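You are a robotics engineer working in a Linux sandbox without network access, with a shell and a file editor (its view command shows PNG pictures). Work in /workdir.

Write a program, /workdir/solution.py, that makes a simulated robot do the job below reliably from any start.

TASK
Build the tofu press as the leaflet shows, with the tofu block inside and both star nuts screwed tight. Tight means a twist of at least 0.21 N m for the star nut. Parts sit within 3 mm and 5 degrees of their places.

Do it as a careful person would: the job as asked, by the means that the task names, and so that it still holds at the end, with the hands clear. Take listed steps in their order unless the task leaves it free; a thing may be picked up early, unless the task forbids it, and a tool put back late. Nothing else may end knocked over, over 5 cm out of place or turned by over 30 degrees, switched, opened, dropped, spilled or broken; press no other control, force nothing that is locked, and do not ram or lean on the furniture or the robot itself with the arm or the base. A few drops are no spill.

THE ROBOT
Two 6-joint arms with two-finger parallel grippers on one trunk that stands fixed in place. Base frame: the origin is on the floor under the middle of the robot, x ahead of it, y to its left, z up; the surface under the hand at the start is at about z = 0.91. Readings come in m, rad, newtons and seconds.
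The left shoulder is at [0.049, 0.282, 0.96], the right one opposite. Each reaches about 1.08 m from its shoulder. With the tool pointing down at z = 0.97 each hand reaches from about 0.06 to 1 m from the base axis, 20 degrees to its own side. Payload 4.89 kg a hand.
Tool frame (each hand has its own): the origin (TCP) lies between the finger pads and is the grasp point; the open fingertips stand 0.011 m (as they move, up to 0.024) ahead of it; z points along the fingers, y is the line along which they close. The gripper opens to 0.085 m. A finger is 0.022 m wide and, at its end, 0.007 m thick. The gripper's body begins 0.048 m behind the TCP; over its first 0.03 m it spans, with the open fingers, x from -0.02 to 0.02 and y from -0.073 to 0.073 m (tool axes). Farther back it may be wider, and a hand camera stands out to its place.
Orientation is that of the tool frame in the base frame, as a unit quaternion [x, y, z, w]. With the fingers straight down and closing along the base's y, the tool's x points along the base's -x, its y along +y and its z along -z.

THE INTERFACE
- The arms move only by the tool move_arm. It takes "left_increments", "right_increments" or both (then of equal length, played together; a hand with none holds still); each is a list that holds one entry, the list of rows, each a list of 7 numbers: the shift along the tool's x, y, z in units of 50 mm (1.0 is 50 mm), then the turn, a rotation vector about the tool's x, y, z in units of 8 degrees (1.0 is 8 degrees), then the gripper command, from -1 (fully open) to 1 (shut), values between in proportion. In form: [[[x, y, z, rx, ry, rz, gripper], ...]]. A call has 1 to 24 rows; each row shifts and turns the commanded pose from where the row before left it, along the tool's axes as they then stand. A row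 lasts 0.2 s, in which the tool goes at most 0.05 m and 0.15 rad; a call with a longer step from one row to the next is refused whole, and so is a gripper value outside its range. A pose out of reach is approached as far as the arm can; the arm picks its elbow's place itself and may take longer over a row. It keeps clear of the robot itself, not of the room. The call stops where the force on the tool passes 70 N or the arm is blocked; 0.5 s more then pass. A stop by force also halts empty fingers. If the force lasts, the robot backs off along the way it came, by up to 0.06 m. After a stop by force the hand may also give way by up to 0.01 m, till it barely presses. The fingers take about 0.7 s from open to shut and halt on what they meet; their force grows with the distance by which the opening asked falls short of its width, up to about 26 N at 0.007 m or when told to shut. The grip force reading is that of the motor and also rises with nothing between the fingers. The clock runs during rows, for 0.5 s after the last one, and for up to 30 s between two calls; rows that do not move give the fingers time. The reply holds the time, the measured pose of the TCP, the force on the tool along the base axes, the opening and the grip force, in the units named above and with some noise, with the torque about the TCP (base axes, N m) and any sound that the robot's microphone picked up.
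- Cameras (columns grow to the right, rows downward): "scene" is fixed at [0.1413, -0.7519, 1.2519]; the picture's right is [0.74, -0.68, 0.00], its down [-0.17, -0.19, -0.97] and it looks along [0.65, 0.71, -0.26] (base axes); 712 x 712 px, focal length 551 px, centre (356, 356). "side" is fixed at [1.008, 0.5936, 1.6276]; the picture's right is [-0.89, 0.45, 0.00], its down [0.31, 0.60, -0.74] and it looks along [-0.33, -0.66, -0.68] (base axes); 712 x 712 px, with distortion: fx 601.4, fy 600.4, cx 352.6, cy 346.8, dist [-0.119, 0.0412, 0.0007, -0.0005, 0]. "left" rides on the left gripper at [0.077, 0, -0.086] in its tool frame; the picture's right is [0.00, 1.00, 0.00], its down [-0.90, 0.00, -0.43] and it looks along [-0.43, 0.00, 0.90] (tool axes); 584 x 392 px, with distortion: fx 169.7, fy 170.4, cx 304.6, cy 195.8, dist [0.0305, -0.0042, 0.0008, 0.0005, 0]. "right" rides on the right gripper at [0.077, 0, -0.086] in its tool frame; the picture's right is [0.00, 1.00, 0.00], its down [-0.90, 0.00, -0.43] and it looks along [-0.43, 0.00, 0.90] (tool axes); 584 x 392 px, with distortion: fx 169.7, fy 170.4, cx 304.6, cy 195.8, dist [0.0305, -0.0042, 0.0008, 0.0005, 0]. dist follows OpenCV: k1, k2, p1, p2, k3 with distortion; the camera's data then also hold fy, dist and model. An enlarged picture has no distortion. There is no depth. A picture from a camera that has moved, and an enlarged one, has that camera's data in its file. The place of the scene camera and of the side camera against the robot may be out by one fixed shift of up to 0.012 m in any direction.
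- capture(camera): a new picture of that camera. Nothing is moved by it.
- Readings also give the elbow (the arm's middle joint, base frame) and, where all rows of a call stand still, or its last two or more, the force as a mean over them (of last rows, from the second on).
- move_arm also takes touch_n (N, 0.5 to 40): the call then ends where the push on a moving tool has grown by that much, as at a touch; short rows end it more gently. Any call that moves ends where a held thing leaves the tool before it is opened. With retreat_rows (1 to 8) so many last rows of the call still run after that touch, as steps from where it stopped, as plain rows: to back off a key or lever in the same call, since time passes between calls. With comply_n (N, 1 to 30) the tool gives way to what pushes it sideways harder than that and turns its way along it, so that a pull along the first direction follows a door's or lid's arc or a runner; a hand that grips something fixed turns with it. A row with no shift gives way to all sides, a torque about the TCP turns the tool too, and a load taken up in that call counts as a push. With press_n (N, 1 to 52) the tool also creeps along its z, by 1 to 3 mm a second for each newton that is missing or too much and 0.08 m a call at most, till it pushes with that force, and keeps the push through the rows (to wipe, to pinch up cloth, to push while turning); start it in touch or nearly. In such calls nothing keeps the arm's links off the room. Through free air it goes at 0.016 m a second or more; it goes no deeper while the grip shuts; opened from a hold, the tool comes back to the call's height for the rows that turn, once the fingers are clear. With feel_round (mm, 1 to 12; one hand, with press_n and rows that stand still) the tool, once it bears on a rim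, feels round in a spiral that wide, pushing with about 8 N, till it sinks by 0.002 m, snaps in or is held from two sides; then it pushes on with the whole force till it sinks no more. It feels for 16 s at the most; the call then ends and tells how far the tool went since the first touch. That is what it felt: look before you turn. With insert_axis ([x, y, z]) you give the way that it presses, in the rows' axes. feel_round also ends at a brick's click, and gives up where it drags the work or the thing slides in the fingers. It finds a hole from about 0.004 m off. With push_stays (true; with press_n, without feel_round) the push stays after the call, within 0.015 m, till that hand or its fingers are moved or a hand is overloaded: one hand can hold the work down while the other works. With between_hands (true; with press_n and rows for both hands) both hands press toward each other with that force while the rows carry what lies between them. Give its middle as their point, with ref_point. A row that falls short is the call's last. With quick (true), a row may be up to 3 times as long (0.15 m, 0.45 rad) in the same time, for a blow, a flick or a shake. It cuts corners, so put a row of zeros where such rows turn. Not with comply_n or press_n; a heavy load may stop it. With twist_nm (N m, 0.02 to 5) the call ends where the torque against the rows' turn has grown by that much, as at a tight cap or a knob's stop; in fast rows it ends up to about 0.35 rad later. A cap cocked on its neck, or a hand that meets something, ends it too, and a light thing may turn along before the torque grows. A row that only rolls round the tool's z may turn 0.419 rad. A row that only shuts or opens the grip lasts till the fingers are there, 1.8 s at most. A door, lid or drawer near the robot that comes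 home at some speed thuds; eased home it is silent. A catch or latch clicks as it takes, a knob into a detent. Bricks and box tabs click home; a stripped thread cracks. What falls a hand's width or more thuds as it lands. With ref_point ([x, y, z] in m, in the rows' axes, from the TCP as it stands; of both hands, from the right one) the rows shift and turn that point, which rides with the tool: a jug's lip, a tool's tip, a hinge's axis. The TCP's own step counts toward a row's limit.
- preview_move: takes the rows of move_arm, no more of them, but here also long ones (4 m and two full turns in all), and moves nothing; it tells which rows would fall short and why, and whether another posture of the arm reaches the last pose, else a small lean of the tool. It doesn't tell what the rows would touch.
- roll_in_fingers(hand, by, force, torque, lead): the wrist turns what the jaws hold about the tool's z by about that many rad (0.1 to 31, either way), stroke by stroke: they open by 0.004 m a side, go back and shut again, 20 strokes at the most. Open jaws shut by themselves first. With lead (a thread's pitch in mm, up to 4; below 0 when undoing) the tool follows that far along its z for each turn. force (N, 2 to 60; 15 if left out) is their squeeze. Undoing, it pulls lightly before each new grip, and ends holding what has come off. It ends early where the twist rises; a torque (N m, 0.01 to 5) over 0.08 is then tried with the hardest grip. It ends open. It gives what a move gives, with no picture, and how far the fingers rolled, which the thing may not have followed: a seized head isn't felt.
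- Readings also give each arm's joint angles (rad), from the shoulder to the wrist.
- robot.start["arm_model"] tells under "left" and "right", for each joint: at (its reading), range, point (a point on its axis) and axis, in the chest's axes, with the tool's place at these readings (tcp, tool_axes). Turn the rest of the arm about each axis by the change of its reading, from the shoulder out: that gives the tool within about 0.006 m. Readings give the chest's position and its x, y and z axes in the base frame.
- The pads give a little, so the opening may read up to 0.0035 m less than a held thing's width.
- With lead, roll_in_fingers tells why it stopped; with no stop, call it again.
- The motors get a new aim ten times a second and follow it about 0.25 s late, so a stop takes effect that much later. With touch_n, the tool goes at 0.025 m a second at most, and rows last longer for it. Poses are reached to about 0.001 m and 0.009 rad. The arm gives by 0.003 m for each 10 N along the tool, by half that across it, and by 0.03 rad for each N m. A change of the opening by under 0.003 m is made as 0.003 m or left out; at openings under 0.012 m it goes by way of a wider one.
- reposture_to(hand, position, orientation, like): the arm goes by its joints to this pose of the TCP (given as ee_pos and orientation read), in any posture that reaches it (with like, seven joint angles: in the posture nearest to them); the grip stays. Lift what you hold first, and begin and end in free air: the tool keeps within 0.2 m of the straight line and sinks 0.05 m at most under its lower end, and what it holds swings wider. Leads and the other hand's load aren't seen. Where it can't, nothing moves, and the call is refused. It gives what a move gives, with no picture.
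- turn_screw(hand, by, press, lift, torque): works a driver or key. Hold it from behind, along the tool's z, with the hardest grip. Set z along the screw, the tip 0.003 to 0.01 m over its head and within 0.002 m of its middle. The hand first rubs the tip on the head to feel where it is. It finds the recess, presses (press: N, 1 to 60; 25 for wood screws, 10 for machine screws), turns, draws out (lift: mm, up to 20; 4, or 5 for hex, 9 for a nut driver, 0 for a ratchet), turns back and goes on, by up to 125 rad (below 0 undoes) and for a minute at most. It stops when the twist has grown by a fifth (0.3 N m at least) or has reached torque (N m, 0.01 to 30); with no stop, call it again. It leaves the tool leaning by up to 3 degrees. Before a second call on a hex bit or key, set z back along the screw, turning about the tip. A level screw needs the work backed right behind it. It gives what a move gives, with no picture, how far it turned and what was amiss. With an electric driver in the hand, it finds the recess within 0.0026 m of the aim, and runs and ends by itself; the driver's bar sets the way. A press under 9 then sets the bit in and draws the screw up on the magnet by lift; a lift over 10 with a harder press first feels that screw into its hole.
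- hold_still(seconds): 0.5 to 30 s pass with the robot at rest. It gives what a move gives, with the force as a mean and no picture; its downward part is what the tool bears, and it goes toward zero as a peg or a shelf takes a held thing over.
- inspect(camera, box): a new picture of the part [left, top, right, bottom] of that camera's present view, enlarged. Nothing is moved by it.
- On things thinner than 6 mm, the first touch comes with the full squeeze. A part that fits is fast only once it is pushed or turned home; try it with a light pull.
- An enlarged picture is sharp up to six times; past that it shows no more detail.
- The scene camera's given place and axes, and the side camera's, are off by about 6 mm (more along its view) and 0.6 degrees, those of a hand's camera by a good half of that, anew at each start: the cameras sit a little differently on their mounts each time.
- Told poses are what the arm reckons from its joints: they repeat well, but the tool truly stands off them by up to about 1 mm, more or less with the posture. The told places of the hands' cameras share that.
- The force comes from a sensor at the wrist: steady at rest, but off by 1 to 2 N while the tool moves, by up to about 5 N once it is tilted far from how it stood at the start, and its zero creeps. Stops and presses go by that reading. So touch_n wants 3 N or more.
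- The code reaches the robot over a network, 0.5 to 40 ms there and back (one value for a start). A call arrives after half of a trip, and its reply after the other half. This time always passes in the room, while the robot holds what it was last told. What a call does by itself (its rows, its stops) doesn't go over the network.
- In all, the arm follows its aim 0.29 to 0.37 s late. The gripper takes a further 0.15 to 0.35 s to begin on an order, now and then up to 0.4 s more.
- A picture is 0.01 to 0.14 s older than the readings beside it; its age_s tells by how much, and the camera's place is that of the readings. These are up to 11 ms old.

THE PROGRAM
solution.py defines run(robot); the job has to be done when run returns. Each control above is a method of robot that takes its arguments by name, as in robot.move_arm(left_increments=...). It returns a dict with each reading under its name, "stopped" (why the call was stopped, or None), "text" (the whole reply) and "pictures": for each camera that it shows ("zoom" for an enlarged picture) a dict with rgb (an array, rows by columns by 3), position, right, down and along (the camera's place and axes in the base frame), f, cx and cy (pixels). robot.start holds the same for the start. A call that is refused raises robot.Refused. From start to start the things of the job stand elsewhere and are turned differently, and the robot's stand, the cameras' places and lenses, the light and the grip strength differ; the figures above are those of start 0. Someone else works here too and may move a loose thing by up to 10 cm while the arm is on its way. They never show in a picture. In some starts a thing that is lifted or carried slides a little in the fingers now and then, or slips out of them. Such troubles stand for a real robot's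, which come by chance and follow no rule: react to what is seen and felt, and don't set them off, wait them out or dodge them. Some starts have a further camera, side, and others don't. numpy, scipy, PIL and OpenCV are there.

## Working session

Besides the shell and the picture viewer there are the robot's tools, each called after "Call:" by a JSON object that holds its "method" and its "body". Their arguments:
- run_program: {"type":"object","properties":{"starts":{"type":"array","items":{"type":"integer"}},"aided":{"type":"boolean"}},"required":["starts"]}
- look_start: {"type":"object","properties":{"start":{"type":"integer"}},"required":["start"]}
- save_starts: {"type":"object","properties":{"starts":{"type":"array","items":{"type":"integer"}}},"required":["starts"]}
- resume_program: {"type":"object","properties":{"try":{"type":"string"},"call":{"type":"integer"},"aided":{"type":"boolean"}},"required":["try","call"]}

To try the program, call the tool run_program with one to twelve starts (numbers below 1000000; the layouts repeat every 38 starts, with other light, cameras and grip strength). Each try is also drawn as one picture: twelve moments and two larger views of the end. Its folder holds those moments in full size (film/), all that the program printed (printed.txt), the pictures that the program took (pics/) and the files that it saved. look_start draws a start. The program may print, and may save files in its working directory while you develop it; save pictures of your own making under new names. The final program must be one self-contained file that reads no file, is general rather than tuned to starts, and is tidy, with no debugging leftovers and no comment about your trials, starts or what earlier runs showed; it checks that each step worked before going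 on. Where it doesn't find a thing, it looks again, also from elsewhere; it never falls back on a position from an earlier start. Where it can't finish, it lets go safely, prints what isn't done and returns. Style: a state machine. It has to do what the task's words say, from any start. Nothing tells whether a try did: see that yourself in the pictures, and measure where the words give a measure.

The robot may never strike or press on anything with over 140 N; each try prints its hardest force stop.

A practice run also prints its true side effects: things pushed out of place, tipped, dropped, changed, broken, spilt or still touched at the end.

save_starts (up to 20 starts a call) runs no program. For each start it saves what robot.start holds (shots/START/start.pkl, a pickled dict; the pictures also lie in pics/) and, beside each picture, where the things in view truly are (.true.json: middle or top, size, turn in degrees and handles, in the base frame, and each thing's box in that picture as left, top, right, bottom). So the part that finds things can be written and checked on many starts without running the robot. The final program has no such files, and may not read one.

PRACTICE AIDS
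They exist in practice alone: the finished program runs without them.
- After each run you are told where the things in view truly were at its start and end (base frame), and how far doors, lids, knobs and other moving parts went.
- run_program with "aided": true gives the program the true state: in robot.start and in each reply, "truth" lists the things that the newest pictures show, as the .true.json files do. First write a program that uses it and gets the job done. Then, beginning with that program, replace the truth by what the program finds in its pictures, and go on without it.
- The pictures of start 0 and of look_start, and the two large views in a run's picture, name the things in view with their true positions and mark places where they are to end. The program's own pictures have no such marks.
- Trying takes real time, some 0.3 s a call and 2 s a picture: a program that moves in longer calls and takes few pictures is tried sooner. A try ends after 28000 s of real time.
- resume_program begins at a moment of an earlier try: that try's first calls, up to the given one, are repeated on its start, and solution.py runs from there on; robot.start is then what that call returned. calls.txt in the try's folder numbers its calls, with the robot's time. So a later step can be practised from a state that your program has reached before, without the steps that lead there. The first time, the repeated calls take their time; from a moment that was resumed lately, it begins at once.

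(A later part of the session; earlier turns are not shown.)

```bash
cd /workdir; ls; wc -l src/*.py dev/*.py; cat dev/stub.py; cat dev/hooks.py
```

```text
dev
pics
runs
shots
solution.py
src
start0
viz
   216 src/a_geometry.py
   146 src/b_parts.py
   219 src/c_vision.py
   174 src/c_xsearch.py
   248 src/d_arm.py
   236 src/e_scene.py
   297 src/f_plan.py
   508 src/g_job.py
   159 dev/ba.py
    11 dev/common.py
    21 dev/cstat.py
    16 dev/fstat.py
    17 dev/hb.py
   115 dev/hooks.py
    46 dev/lib0.py
    38 dev/lib1.py
    17 dev/m1.py
    21 dev/m2.py
    13 dev/m3.py
    19 dev/m4.py
    21 dev/m5.py
    10 dev/mont.py
    10 dev/plot.py
    28 dev/pt.py
    16 dev/pt2.py
    19 dev/q.py
    36 dev/reach.py
    16 dev/reach2.py
    24 dev/rect.py
    16 dev/rk.py
    34 dev/show.py
     2 dev/stub.py
     5 dev/sub.py
    27 dev/sumlog.py
     9 dev/t1.py
    27 dev/tc.py
    15 dev/tf.py
    28 dev/tr.py
    25 dev/tr2.py
    18 dev/ts.py
    17 dev/ts2.py
    12 dev/tw.py
    35 dev/vt.py
    19 dev/x1.py
    16 dev/x1a.py
    17 dev/x1b.py
    10 dev/x1c.py
    41 dev/x2.py
    11 dev/x2a.py
    12 dev/x2b.py
     9 dev/x2c.py
    31 dev/x2d.py
    10 dev/x2e.py
    42 dev/x3.py
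    22 dev/x3a.py
    34 dev/x4.py
   129 dev/x5.py
     8 dev/x5a.py
    11 dev/z1.py
    14 dev/z2.py
    18 dev/z3.py
  3441 total
import sys; sys.path.insert(0,'/workdir/dev')
from hooks import run
"""Development harness: logs states, moves and fits, and keeps every view with its fits."""
import sys,os,time,pickle,traceback; sys.path[:0]=['/workdir/src','/workdir/dev']
import g_job, e_scene, c_vision, d_arm, f_plan
from g_job import *
np.set_printoptions(suppress=True,linewidth=220,precision=2)
U=np.r_[[MM]*3,[DEG]*3]
VIEWS=[]; T0=time.time(); JOB=[None]; CALLS=[0]
LOG=[None]; SIM=[0]
def P(*a):
    if LOG[0] is None: LOG[0]=open('log.txt','w')
    print(f'[{CALLS[0]}]',*a,file=LOG[0],flush=True)
def print_(*a): P('PRINT',*a); print(*a)
g_job.print=print_
class Proxy:
    def __init__(s,robot): s._r=robot; s.start=robot.start; s.Refused=robot.Refused; s.last=robot.start
    def __getattr__(s,name):
        f=getattr(s._r,name)
        def call(**k):
            CALLS[0]+=1; r=f(**k); s.last=r; SIM[0]=r.get('time_s',SIM[0])
            extra={a:b for a,b in r.items() if not a.startswith(('left_','right_','chest','text','pictures','truth','stopped','time_s')) and 'joints allow' not in a and 'times;' not in a}
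            if r.get('stopped') or extra: P('   !',name,r.get('stopped'),extra,*[f"{h[0]}F {r[h+'_contact_force']} gap {r[h+'_finger_gap']}" for h in('left','right') if h+'_increments' in k or k.get('hand')==h])
            return r
        return call
def name_of(shape):
    for k in(BASE,RACK,LONG,SHORT,GRID,TOFU,LID,BAR,NUT):
        n=len(k.shape.samples)
        if shape is k.shape or len(shape.samples)>=n and np.allclose(shape.samples[:n],k.shape.samples): return k.name
    return 'tofu'
_fit=c_vision.fit
def fit_(views,shape,T,boxes=(),reach=6*MM,sigma=FLAT,pivot=np.eye(4),axes=IN_PLANE):
    r=_fit(views,shape,T,boxes,reach,sigma,pivot,axes)
    f=sys._getframe(1)
    while f.f_code.co_name in('measure','<genexpr>','refit'): f=f.f_back
    caller=f.f_code.co_name
    if caller!='<lambda>': note(views,shape,T,boxes,r,caller,reach,sigma,pivot,axes)
    return r
def note(views,shape,T,boxes,r,caller,reach=0,sigma=None,pivot=None,axes=None):
    for view in views:
        if hasattr(view,'log'): view.log['fits'].append(dict(name=name_of(shape),caller=caller,samples=shape.samples.astype(np.float32),own=shape.boxes,T=T,boxes=list(boxes),reach=reach,sigma=sigma,pivot=pivot,axes=axes,result=r,camera=view.camera))
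    if caller!='scan' or r.support>.45:
        P(f"     v{'+'.join(str(v.log['n']) for v in views)} {caller} {name_of(shape)} r{reach/MM:.0f} sup {r.support:.2f} firm {r.firm:.2f} seen {r.seen:.2f} d",untwist(inv(T)@r.pose)/U, np.round(r.pose[:3,3],3).tolist() if caller=='scan' else '')
for m in(g_job,e_scene): m.fit=fit_
_refine=g_job.refine
def refine_(views,kind,T,boxes,*a):
    r=_refine(views,kind,T,boxes,*a); note(views,kind.shape,T,boxes,r,'refine'); return r
g_job.refine=refine_
_View=c_vision.View
class View_(_View):
    def __init__(s,picture,camera,blinds=()):
        super().__init__(picture,camera,blinds)
        pic={k:v for k,v in picture.items() if k!='rgb'}; pic['png']=cv2.imencode('.png',np.asarray(picture['rgb']))[1]
        s.log=dict(n=len(VIEWS),call=CALLS[0],pic=pic,camera=camera,blinds=list(blinds),fits=[]); VIEWS.append(s.log)
e_scene.View=View_
def wrap_(cls,name,before=None,after=None):
    f=getattr(cls,name)
    def g(s,*a,**k):
        n=CALLS[0]
        if before: before(s,*a,**k)
        r=f(s,*a,**k)
        if after: after(s,r,CALLS[0]-n,*a,**k)
        return r
    setattr(cls,name,g)
def truth_rel(job):
    tr=job.arm.robot.last.get('truth') or []
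    return '; '.join(f"{t['name'][:9]} {t['centre']} {t['yaw']:.0f} t{t['tilt']}" for t in tr if job.part and t['name'][:4] in(job.part.kind.name[:4],'pres'))
KINDS={k.name:k for k in vars(g_job).values() if isinstance(k,Kind)}
class Saver(pickle.Pickler):
    def persistent_id(s,o):
        if isinstance(o,Kind): return o.name
        if isinstance(o,Proxy): return 'robot'
        if isinstance(o,dict) and 'left_ee_pos' in o: return 'reading'
def entering(s,st):
    P(f'== {st.name} step {s.step} {s.arm.side} sim {SIM[0]} real {time.time()-T0:.0f} cpu {time.process_time():.0f}')
    os.makedirs('states',exist_ok=True); Saver(open(f'states/{CALLS[0]}.pkl','wb')).dump((s.__dict__,st.name,CALLS[0]))
for st in State:
    if st is not State.DONE: wrap_(Job,'on_'+st.name.lower(),lambda s,st=st:entering(s,st))
def restore(path,robot):
    class Loader(pickle.Unpickler):
        def persistent_load(s,k): return robot if k=='robot' else robot.start if k=='reading' else KINDS[k]
    d,name,CALLS[0]=Loader(open(path,'rb')).load(); job=Job.__new__(Job); job.__dict__.update(d if isinstance(d,dict) else d.__dict__); return job,State[name]
def desc(h): return f"{h.arm.side} w{h.width/MM:.0f} tip{(apply(h.tool,[0,0,fingertip(h.width)])/MM).round().astype(int).tolist()} z{h.tool[:3,2].round(2).tolist()} c{h.cost:.1f}"
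def searched(s,r,n,*a):
    T,w=r; c=apply(T,s.kind.middle); tr=JOB[0].arm.robot.last.get('truth') or [dict(centre=c*0,name='?',tilt=0)]; t=min(tr,key=lambda t:norm(np.array(t['centre'])-c))
    P(f'   search {s.kind.name} worth {w:.2f} at',c.round(3).tolist(),'tilt %.0f'%(180-lean(T)/DEG),'truth',t['name'],(np.array(t['centre'])-c)/MM,t['tilt'])
    note(s.views,s.kind.shape,T,s.boxes,Fit(T,w,0,0,None),'search')
wrap_(Search,'best',None,searched)
def planned(s,r,n):
    if r is State.RESCUE: P('   rescue %.1f'%s.rescue.cost,*[desc(h) for h in s.rescue[1:3] if h])
    if r is State.DRAG: P('   drag',s.drag.arm.side,s.drag.step/MM,'lean %.0f'%(lean(s.drag.tool)/DEG))
    if s.plan and s.step<10: P('   plan',s.kind.name,s.plan.arm.side,'cost %.1f'%s.plan.cost,'tool',untwist(s.plan.tool)[:3]/MM,'tilt %.0f'%math.degrees(math.acos(-s.plan.tool[2,2].clip(-1,1))),'seat',s.plan.seat[:3,3]/MM)
    if r is State.PULL: P('   pull',s.pull.thing.kind.name,s.pull.step/MM,s.pull.angle/DEG)
wrap_(Job,'on_plan',None,planned)
wrap_(Arm,'settle',None,lambda s,r,n,goal,points,tol:P('     settle',n,'calls, miss',((apply(goal,points)-apply(s.pose,points))/MM).round(2).tolist()))
wrap_(Arm,'feel',None,lambda s,r,n,goal,*a,**k:P('     feel',r,'short',(s.pose-goal)[:3,3]/MM,'F',s.read('contact_force'),'M',s.read('wrist_torque')))
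wrap_(Arm,'grip',None,lambda s,r,n,o:P('     grip',round(o/MM,1),'gap',s.gap,s.read('gripper_force')))
wrap_(HandCamera,'calibrate',None,lambda s,r,n,*a:P('   mount',s.arm.side,untwist(inv(s.nominal)@s.mount)/U,'base',r[:2,3].round(4).tolist(),heading(r)/DEG))
wrap_(Job,'reckon',None,lambda s,r,n,*a:P('     part in seat',untwist(inv(s.base.pose@s.plan.seat)@s.part.pose)/U if isinstance(s.plan,Plan) else '','in hand',untwist(s.part.local@s.hold.tool)/U))
def truth_line(s,*a):
    tr=s.arm.robot.last.get('truth') or []
    if s.part is None or not tr: return
    c=apply(s.part.pose,[0,0,s.part.kind.size[2]/2])
    t=min(tr,key=lambda t:norm(np.array(t['centre'])-c))
    P('     truth',t['name'],'off',(np.array(t['centre'])-c)/MM,{k:v for k,v in t.items() if k in('yaw','tilt')},'yaw believed %.1f'%(heading(s.part.pose)/DEG))
wrap_(Job,'on_insert',truth_line,truth_line); wrap_(Job,'on_check',None,truth_line)
def run(robot,job=Job,resume=None):
    try:
        if resume: JOB[0],state=restore(resume,Proxy(robot)); JOB[0].__class__=job
        else: JOB[0],state=job(Proxy(robot)),State.SURVEY
        JOB[0].run(state)
    except Exception: traceback.print_exc(file=sys.stdout)
    finally:
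        P('end real %.0f cpu %.0f'%(time.time()-T0,time.process_time()))
        for v in VIEWS:
            for f in v['fits']: f['result']=tuple(f['result'])
        pickle.dump(VIEWS,open('views.pkl','wb'))
```

```bash
cd /workdir; cat src/g_job.py
```

```text
from f_plan import *  # build:drop


# ---------------------------------------------------------------------------
# The job, as a state machine
# ---------------------------------------------------------------------------

State = enum.Enum("State", "SURVEY PLAN PULL FETCH CARRY INSERT ENGAGE SCREW TIGHTEN CHECK "
                           "RECOVER FIND DRAG RESCUE HAND_OVER SET_DOWN GIVE_UP FINISH DONE")

LOOKOUTS = [(0.8, 0.1), (0.43, -0.17), (0.6, 0.0), (0.9, 0.25), (0.4, 0.1), (0.7, -0.25), (0.65, 0.3), (0.35, -0.3)]
ASIDES = [(0.03, 0.0), (-0.1, -0.1), (-0.08, 0.12)]
TRIES, STATES_A_STEP = 9, 90
TIGHT = 0.42
TOFU_SQUEEZE = 5.5 * MM

NEAR = np.array([3 * MM, 3 * MM, 1 * MM, 0.1 * DEG, 0.1 * DEG, 2 * DEG])
GRIPPED = np.array([1.5 * MM, 1 * MM, 1.5 * MM, 0.3 * DEG, 0.4 * DEG, 0.4 * DEG])
SLID = np.array([8 * MM, 1 * MM, 8 * MM, 0.3 * DEG, 6 * DEG, 0.4 * DEG])
SEATED = np.array([1 * MM, 1 * MM, 1 * MM, 0.5 * DEG, 0.5 * DEG, 1 * DEG])
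PROBES = [(0, 0), (0, 0), (1, 0), (-1, 0), (0, 1), (0, -1)]


def foot(kind):
    """The two ends of a part's underside."""
    return np.array([[-0.5, 0, 0], [0.5, 0, 0]]) * kind.size


def refit(views, shape, T, boxes, near, far, margin, **options):
    """Fit a shape as it is expected to stand, unless the views speak for a larger move by the margin."""
    small, large = (fit(views, shape, T, boxes, reach, sigma, axes=UPRIGHT, **options)
                    for reach, sigma in ((MM, near), (10 * MM, far)))
    return large if large.support > small.support + margin else small


class Job:
    def __init__(self, robot):
        self.arms = [Arm(robot, "right"), Arm(robot, "left")]
        self.cameras = {arm: HandCamera(arm) for arm in self.arms}
        self.watcher = FixedCamera(robot)
        self.scene = Scene()
        self.planner = Planner(self.scene, self.arms)
        self.parked, self.built = set(), []
        self.tries = self.visits = 0
        self.part = self.sought = self.hold = None
        self.plan = self.pull = self.rescue = self.drag = None

    arm = property(lambda self: self.arms[0])
    camera = property(lambda self: self.cameras[self.arm])
    base = property(lambda self: self.scene.first(BASE))
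    step = property(lambda self: len(self.built))
    kind = property(lambda self: LEAFLET[self.step])

    def run(self, state):
        while state is not State.DONE:
            self.visits += 1
            if self.tries > TRIES or self.visits > STATES_A_STEP:
                state = State.GIVE_UP
            try:
                state = getattr(self, "on_" + state.name.lower())()
            except (Trouble, self.arm.robot.Refused) as trouble:
                print(f"{state.name.lower()}: {trouble}")
                self.tries, self.sought = self.tries + 1, getattr(trouble, "thing", None) or self.part
                state = State.DONE if state in (State.GIVE_UP, State.FINISH) else State.RECOVER

    # -- Arms and cameras ---------------------------------------------------

    def park(self, arm):
        if arm not in self.parked:
            spot = arm.shoulder + [0.42, math.copysign(0.26, arm.shoulder[1]), 0.32]
            arm.travel(shift(*spot) @ downward(math.pi), TRANSIT)
            self.parked.add(arm)

    def use(self, arm):
        """Work with this arm from now on; the other one stands aside."""
        self.arms.sort(key=lambda other: other is not arm)
        self.park(self.arms[1])
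        self.parked.discard(arm)
        if self.base and not self.camera.calibrated:
            self.calibrate()

    def overlook(self, spot, aside=(0, 0), distance=0.42):
        """A view of the counter round a spot, from high over a place beside it; None if no arm gets there."""
        target = np.array([spot[0], spot[1], COUNTER])
        arms = [arm for arm in self.arms if not self.scene.riders(arm)]
        options = [(arm, self.cameras[arm].vantage(target + [*aside, 0], distance, math.pi)) for arm in arms]
        options = [(arm, T) for arm, T in options if T is not None]
        if not options:
            return None
        arm, T = min(options, key=lambda option: lean(option[1]) + 0.25 * self.arms.index(option[0]))
        self.use(arm)
        arm.opening = OPENING
        arm.travel(T, TRANSIT)
        return self.camera.look(target + np.c_[circle(0.62 * distance), np.zeros(24)])

    def calibrate(self):
        """Look at the base with the wrist turned three ways, to learn how the camera sits."""
        base, views = self.base, []
        target = apply(base.pose, [0, 0, DECK * MM])
        outward = math.atan2(*(target - self.arm.shoulder)[1::-1])
        for turned, aside in ((180, 0), (70, 0.05), (290, -0.05)):
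            T = self.camera.vantage(target + base.pose[:3, 0] * aside, 0.27, outward + turned * DEG)
            if T is not None:
                self.arm.opening = OPENING
                self.arm.travel(T, TRANSIT)
                views.append(self.camera.look(base.points, 15))
        base.put(self.camera.calibrate(views, self.scene.shape(base), base.pose, self.scene.boxes(base)), None)

    def locate(self, view, part, reach):
        """Refresh a resting part's pose from a view. Tells how far it moved."""
        if part.views:
            result = refine(part.views + [view], part.kind, part.pose, self.scene.boxes(part))
            proven = fit([view], part.kind.shape, result.pose, self.scene.boxes(part), MM, SEATED)
        else:
            proven = result = self.scene.measure([view], part, reach)
        if proven.firm < 0.75 * part.kind.proof or proven.seen < 0.15:
            raise Trouble(f"the {part.kind.name} is not where it was", part)
        moved = part.kind.apart(result.pose, part.pose)
        part.put(result.pose, part.carrier, part.views)
        return moved

    # -- Taking and letting go ----------------------------------------------

    def approach(self, part, hold):
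        """Bring the open fingers over a part, and follow it to where the camera shows it."""
        arm = self.arm
        arm.opening = hold.width + OPEN_BY
        things = [part.carrier, part] if part.carrier else [part]
        for _ in range(3):
            arm.travel(arm.within_reach(part.pose @ backed(part.kind, hold, STAND_OFF), 6 * MM), TRANSIT)
            view = self.camera.look(np.vstack([thing.points for thing in things]), 20)
            if sum(self.locate(view, thing, reach) for thing, reach in zip(things, (12 * MM, 3 * MM))) < 6 * MM:
                return
        raise Trouble(f"the {part.kind.name} does not keep still", part)

    def seize(self, part, hold):
        """Go in round a part and shut the fingers on it."""
        arm = self.arm
        arm.move(part.pose @ backed(part.kind, hold, 8 * MM), speed=CARRY)
        if arm.feel(part.pose @ hold.tool, SLOW):
            raise Trouble(f"the fingers met something on the way to the {part.kind.name}", part)
        if part.kind is TOFU:
            self.squeeze(part, hold)
        else:
            arm.grip(0)
            if abs(arm.gap - hold.width) > 3.5 * MM:
                raise Trouble(f"the fingers missed the {part.kind.name}", part)

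    def squeeze(self, tofu, hold):
        """Measure the tofu, bring the pads up to it, and shut them by just as much as holds it."""
        view, boxes = self.camera.look(tofu.points, 10), self.scene.boxes(tofu)
        across = max(np.arange(46, 54.5, 0.5),
                     key=lambda width: fit([view], tofu_shape(width), tofu.pose, boxes, 2 * MM).support)
        width = hold.width + (across - TOFU.grip.width) * MM
        self.arm.grip(width + 0.8 * MM)
        self.arm.grip(width - TOFU_SQUEEZE - min(self.tries, 2) * 0.3 * MM)
        if self.arm.reading["stopped"]:
            raise Trouble("the tofu gave way in the fingers")

    def take(self, hold):
        self.use(hold.arm)
        self.approach(self.part, hold)
        self.seize(self.part, hold)
        self.hold = hold

    def lift_off(self):
        """Lift the seized part free. Soft tofu shows only in a picture whether it has come along."""
        part, rest = self.part, self.part.pose
        part.put(rest, self.arm)
        self.arm.lift(12 * MM, SLOW)
        if part.kind is TOFU and self.reckon([self.camera.look(part.points, 10)]) > 3 * MM:
            part.put(rest, None)
            raise Trouble("the tofu slides in the fingers")
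        self.arm.lift(first_lift(part.kind) - 12 * MM, CARRY)

    def reckon(self, views):
        """Refresh the way that the part sits in the fingers. Tells how far it has slid in them."""
        part, tool = self.part, self.hold.tool
        start = self.arm.pose @ twist(untwist(part.local @ tool) * [1, 0, 1, 0, 1, 0]) @ inv(tool)
        shape = tofu_shape(self.arm.gap / MM - 0.7) if part.kind is TOFU else part.kind.shape
        held = refit(views, shape, start, self.scene.boxes(part), GRIPPED, SLID, 0.06 / len(views), pivot=tool)
        slide = norm((held.pose @ tool - self.arm.pose)[:3, 3])
        if held.support < 0.47 or slide > 22 * MM:
            raise Trouble(f"the {part.kind.name} is not seen in the fingers")
        part.put(held.pose, self.arm)
        return slide

    def still_held(self):
        if self.part.kind is not TOFU:
            return self.arm.gap > self.hold.width - 4 * MM
        try:
            return self.reckon([self.camera.look(self.part.points, 10)]) < 15 * MM
        except Trouble:
            return False

    def let_go(self, width, lift):
        self.arm.grip(width + RELEASE_BY)
        self.arm.lift(lift, 2 * SLOW)

    def put_down(self):
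        """Set the held part down at its home or, failing that, on whatever is under it."""
        part, arm = self.part, self.arm
        goal = self.planner.setting(part, self.hold._replace(tool=inv(part.local)))[1]
        if goal is None:
            goal = shift(z=COUNTER - part.points[:, 2].min()) @ arm.aim
        else:
            arm.travel(arm.within_reach(shift(z=first_lift(part.kind)) @ goal, 3 * MM), TRANSIT, CARRY)
            arm.feel(shift(z=5 * MM) @ goal, SLOW, part.kind.push)
        arm.feel(shift(z=-MM) @ goal, CREEP, min(part.kind.push, TOUCH))
        part.put(part.pose, None)
        self.let_go(self.hold.width + RELEASE_BY, 40 * MM)

    # -- Placing ------------------------------------------------------------

    def free_seats(self):
        """The seats that are left for this kind of part, the farthest first."""
        seats = [seat for seat in self.kind.seats
                 if not any(part.kind is self.kind and norm((part.local - seat)[:2, 3]) < 20 * MM for part in self.built)]
        return sorted(seats, key=lambda seat: -norm((self.base.pose @ seat)[:2, 3]))

    def on_stud(self):
        """The seats over which the part stands upright, if it is a nut."""
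        local = inv(self.base.pose) @ self.part.pose
        return [seat for seat in self.free_seats()
                if self.kind is NUT and local[2, 2] > 0.98 and norm((local - seat)[:3, 3] * [3, 3, 1]) < 12 * MM]

    def watch(self, reach):
        """Look at the press and the part from the hand and from the side, and refresh the press's pose."""
        part, base, scene = self.part, self.base, self.scene
        points = np.vstack([base.points, part.points])
        views = [self.camera.look(points), self.watcher.look(points, self.arm.boxes + self.arms[1].boxes)]
        base.put(on_counter(base.pose), None)
        shape = loaded(BASE, [(other.kind, other.local) for other in self.built])
        boxes = part.kind.shape.boxes_at(part.pose) + [box for other in scene.others(base)
                                                       for box in other.kind.shape.boxes_at(other.pose)]
        press = fit(views[:1], shape, base.pose, boxes, reach, NEAR)
        if press.firm < 0.38:
            raise Trouble("the press is not where it was", base)
        base.put(press.pose, None)
        return views if self.watcher.align(views[1], shape, base.pose, boxes) else views[:1]

    def observe(self, reach):
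        self.reckon(self.watch(reach))

    def tool_for(self, height, offset=(0, 0)):
        """The tool's pose that holds the part over its seat, its underside at this height on the base."""
        seat = self.plan.seat
        return self.base.pose @ shift(z=height - seat[2, 3]) @ seat @ shift(*offset) @ inv(self.part.local)

    def heights(self):
        """How high on the base the two ends of the part's underside are."""
        return apply(inv(self.base.pose) @ self.part.pose, foot(self.kind))[:, 2]

    def line_up(self, offset=(0, 0)):
        """Hover just over the entry, as exactly as the pictures and the arm allow."""
        arm, kind = self.arm, self.kind
        for _ in range(3):
            if self.heights().min() > kind.entry + 5 * HOVER:
                arm.move(self.tool_for(kind.entry + 4 * HOVER), speed=CARRY)
            if arm.feel(self.tool_for(kind.entry + HOVER, offset), SLOW):
                arm.lift(3 * HOVER, SLOW)
            self.observe(3 * MM)
            error = untwist(inv(arm.pose) @ self.tool_for(kind.entry + HOVER, offset))
            if norm(error[:3]) < 2.5 * MM and norm(error[3:]) < 1 * DEG:
                break
        arm.settle(self.tool_for(kind.entry + HOVER, offset), apply(self.part.local, foot(kind)), kind.play)

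    # -- States of the build ------------------------------------------------

    def on_survey(self):
        for kinds in ([BASE], ON_COUNTER):
            for spot in LOOKOUTS:
                view = self.scene.missing(kinds) and self.overlook(spot)
                if view:
                    self.scene.scan(view, self.scene.missing(kinds))
            if self.scene.missing(kinds):
                raise Trouble("not found: " + ", ".join(kind.name for kind in self.scene.missing(kinds)))
        self.planner.note_kit()
        return State.PLAN

    def on_plan(self):
        """Choose the next part, a fallen one first, and the way to get it to its seat."""
        if self.step == len(LEAFLET):
            return State.FINISH
        parts = [part for part in self.scene.parts if part.kind is self.kind and part not in self.built]
        for self.part in sorted(parts, key=lambda part: (not part.views, -norm(part.pose[:2, 3]))):
            seats = self.on_stud() or self.free_seats()[:1 if self.kind is NUT else 2]
            self.plan = self.planner.plan(self.part, seats, self.arms)
            options = [(self.plan, State.FETCH)]
            if not self.plan or self.plan.cost > 12:
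                self.pull = self.planner.pull(self.part, seats, self.arms)
                self.rescue = self.planner.rescue(self.part, seats, self.arms) if self.part.views else None
                options += [(self.pull, State.PULL), (self.rescue, State.RESCUE)]
            if any(option for option, _ in options):
                return min((entry for entry in options if entry[0]), key=lambda entry: entry[0].cost)[1]
            self.drag = self.planner.drag(self.part, self.arms) if self.part.views else None
            if self.drag and (len(parts) == 1 or self.visits < STATES_A_STEP / 6):
                return State.DRAG
        raise Trouble(f"no way to take the {self.kind.name}")

    def on_pull(self):
        pull, hold = self.pull, self.pull.hold
        self.use(hold.arm)
        self.approach(pull.handle, hold)
        self.seize(pull.handle, hold)
        start = self.arm.aim
        self.arm.play([slid(pull, share) @ start for share in np.linspace(0, 1, 17)[1:]], touch_n=14)
        pull.thing.put(on_counter(self.arm.pose @ inv(start) @ pull.thing.pose), None)
        self.let_go(hold.width, 50 * MM)
        self.locate(self.camera.look(pull.thing.points, 15), pull.thing, 8 * MM)
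        return State.PLAN

    def on_fetch(self):
        self.take(self.plan)
        if self.on_stud():
            return State.SCREW
        self.lift_off()
        return State.CARRY

    def on_carry(self):
        self.use(self.plan.arm)
        goal = self.arm.within_reach(self.tool_for(HEADROOM - COUNTER))
        self.arm.travel(goal, goal[2, 3], CARRY)
        self.observe(10 * MM)
        return State.ENGAGE if self.kind is NUT else State.INSERT

    def on_insert(self):
        arm, kind, part = self.arm, self.kind, self.part
        lowest = lowest_carry(kind)
        for offset in PROBES:
            self.line_up(np.multiply(offset, 0.9 * MM))
            arm.feel(shift(z=lowest - self.heights().mean()) @ arm.aim, CREEP, kind.push)
            self.observe(2 * MM)
            if self.heights().max() < lowest + 2.5 * MM:
                part.put(self.base.pose @ self.plan.seat, self.base)
                self.let_go(self.plan.width, 30 * MM)
                return State.CHECK
            arm.lift(kind.entry + 2 * HOVER - self.heights().min(), SLOW)
        raise Trouble(f"the {kind.name} does not go in")

    def on_engage(self):
        self.line_up()
        self.arm.play([self.arm.aim] * 8, press_n=6)
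        if abs(self.heights().mean() - STUD_TOP * MM) > 2.5 * MM:
            raise Trouble("the nut does not sit on its stud")
        return State.SCREW

    def on_screw(self):
        self.part.put(self.base.pose @ self.plan.seat, self.base)
        for _ in range(3):
            if self.arm.call("roll_in_fingers", by=31, lead=1.25, torque=0.22):
                return State.TIGHTEN
        raise Trouble("the nut turns without coming down")

    def on_tighten(self):
        """Bear down on the nut, so that the press can't turn on the counter, and twist."""
        arm = self.arm
        arm.grip(0)
        rest = arm.read("wrist_torque")[2]
        arm.move(shift(z=-6 * MM) @ arm.aim, speed=CREEP)
        for _ in range(30):
            arm.play([arm.aim @ turn(z=3 * DEG)])
            if arm.read("wrist_torque")[2] - rest > TIGHT:
                self.let_go(arm.gap + 8 * MM, 40 * MM)
                return State.CHECK
        raise Trouble("the nut does not get tight")

    def on_check(self):
        part, base = self.part, self.base
        views = self.watch(5 * MM)
        boxes = self.scene.boxes(part)
        if part.kind is NUT:
            part.put(max((fit(views, NUT.shape, part.pose @ turn(z=a * DEG), boxes, 3 * MM) for a in (-20, 0, 20)),
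                         key=lambda result: result.support).pose, base)
        result = refit(views, part.kind.shape, part.pose, boxes, SEATED, LOOSE, 0.07)
        if result.support < 0.47 or not part.kind.sits(result.pose, part.pose):
            raise Trouble(f"the {part.kind.name} does not sit in its place")
        self.built.append(part)
        self.tries = self.visits = self.planner.whim = 0
        return State.PLAN

    def on_finish(self):
        self.park(self.arm)
        print("The press is built.")
        return State.DONE

    # -- States that mend a trouble -----------------------------------------

    def on_recover(self):
        """Get the hands clear. A part that is still held is tried again or put back; anything else is sought."""
        if self.part is None:
            return State.SURVEY
        part, self.planner.whim = self.part, self.tries - 1
        self.arms.sort(key=lambda arm: (arm is not part.carrier, arm in self.parked))
        if part.carrier is self.base or part.carrier is self.arm and not self.still_held():
            part.put(part.pose, None)
        for arm in reversed(self.arms):
            if arm is not part.carrier and arm not in self.parked:
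                arm.grip(arm.gap + RELEASE_BY)
                arm.back(45 * MM)
        self.use(self.arm)
        if part.carrier is not self.arm:
            return State.FIND
        self.arm.lift(HEADROOM - part.points[:, 2].min(), 2 * SLOW)
        if self.sought is not part:
            return State.FIND
        return State.CARRY if self.hold is self.plan and self.tries % 3 else State.SET_DOWN

    def on_find(self):
        """Look for the sought thing round its last place, then at its home, then all over the counter."""
        thing = self.sought
        kinds = [kind for kind in ON_COUNTER if kind is not thing.kind or not kind.seats]
        last = thing.pose[:2, 3]
        for spot in [last, thing.home[:2, 3]] + sorted(LOOKOUTS, key=lambda spot: norm(spot - last)):
            views = []
            for view in filter(None, (self.overlook(spot, aside, 0.36) for aside in ASIDES)):
                views.append(view)
                if thing in self.scene.scan(view, kinds):
                    return State.CARRY if self.part.carrier in self.arms else State.PLAN
            if thing.kind.seats and len(views) > 1:
                known = [(other.kind.shape, other.pose) for other in self.scene.others(thing)]
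                hints = [thing.home] + [self.base.pose @ seat for seat in self.free_seats() if thing is self.part]
                T, worth = Search(views, thing.kind, known).best(spot, hints)
                if worth > 0.87 * thing.kind.proof:
                    return self.found(thing, T, views)
        raise Trouble(f"the {thing.kind.name} was not found", thing)

    def found(self, part, T, views):
        """Note how a part was found: in a seat, at its home, upright on the counter or anyhow."""
        for seat in self.free_seats() if part is self.part and part.kind is not NUT else []:
            if part.kind.sits(T, self.base.pose @ seat):
                part.put(self.base.pose @ seat, self.base)
                self.built.append(part)
                self.tries = self.visits = self.planner.whim = 0
                return State.PLAN
        if part.kind.sits(T, part.home):
            part.put(part.home, part.origin[0])
        elif part.kind.sits(T, on_counter(T)):
            part.put(on_counter(T), None)
        else:
            part.put(T, None, views)
        return State.PLAN

    def on_drag(self):
        """Press on the part with the shut fingers and slide it to where they can get round it."""
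        drag = self.drag
        self.use(drag.arm)
        arm = self.arm
        arm.opening = 0.0
        arm.travel(arm.within_reach(drag.tool @ shift(z=-STAND_OFF), 3 * MM), TRANSIT)
        arm.feel(drag.tool @ shift(z=5 * MM), SLOW, 3)
        arm.play([arm.aim] * 4 + arm.path(arm.aim, shift(*drag.step) @ arm.aim, SLOW), press_n=min(self.kind.push, 6))
        arm.back(STAND_OFF)
        self.part.put(shift(*drag.step) @ self.part.pose, None)
        self.sought = self.part
        return State.FIND

    def on_rescue(self):
        if self.rescue.second and not self.cameras[self.rescue.second.arm].calibrated:
            self.use(self.rescue.second.arm)
        self.take(self.rescue.first)
        self.lift_off()
        return State.HAND_OVER if self.rescue.second else State.SET_DOWN

    def on_hand_over(self):
        part, (giver, taker), hold = self.part, self.arms, self.rescue.second
        giver.travel(self.rescue.meeting @ self.hold.tool, TRANSIT + 20 * MM, CARRY)
        self.parked.discard(taker)
        taker.opening = hold.width + OPEN_BY
        ready = part.pose @ backed(part.kind, hold, STAND_OFF)
        apart = unit((giver.pose - ready)[:3, 2] * [1, 1, 0]) * 0.1
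        taker.move(shift(*apart) @ ready, ready)
        views = [self.cameras[arm].look(part.points, 15) for arm in self.arms]
        seen = refine(views, part.kind, part.pose, giver.boxes + taker.boxes, TUMBLED / 2)
        if seen.support < 0.45:
            raise Trouble(f"the {part.kind.name} is not seen in the fingers")
        part.put(seen.pose, giver)
        self.arms.reverse()
        self.seize(part, hold)
        part.put(taker.pose @ inv(hold.tool), taker)
        self.hold = self.plan = hold
        giver.grip(giver.gap + OPEN_BY)
        giver.back(45 * MM)
        giver.move(shift(*-apart) @ giver.aim)
        self.park(giver)
        return State.CARRY if isinstance(hold, Plan) else State.SET_DOWN

    def on_set_down(self):
        self.use(self.part.carrier)
        self.put_down()
        self.sought = self.part
        return State.FIND

    def on_give_up(self):
        print("Not done: " + ", ".join(kind.name for kind in LEAFLET[self.step:]))
        for arm in self.arms[:]:
            if self.scene.riders(arm):
                self.arms.sort(key=lambda other: other is not arm)
                self.put_down()
            elif arm not in self.parked:
                arm.grip(arm.gap + RELEASE_BY)
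                arm.back(45 * MM)
            self.park(arm)
        return State.DONE


def run(robot):
    Job(robot).run(State.SURVEY)
```

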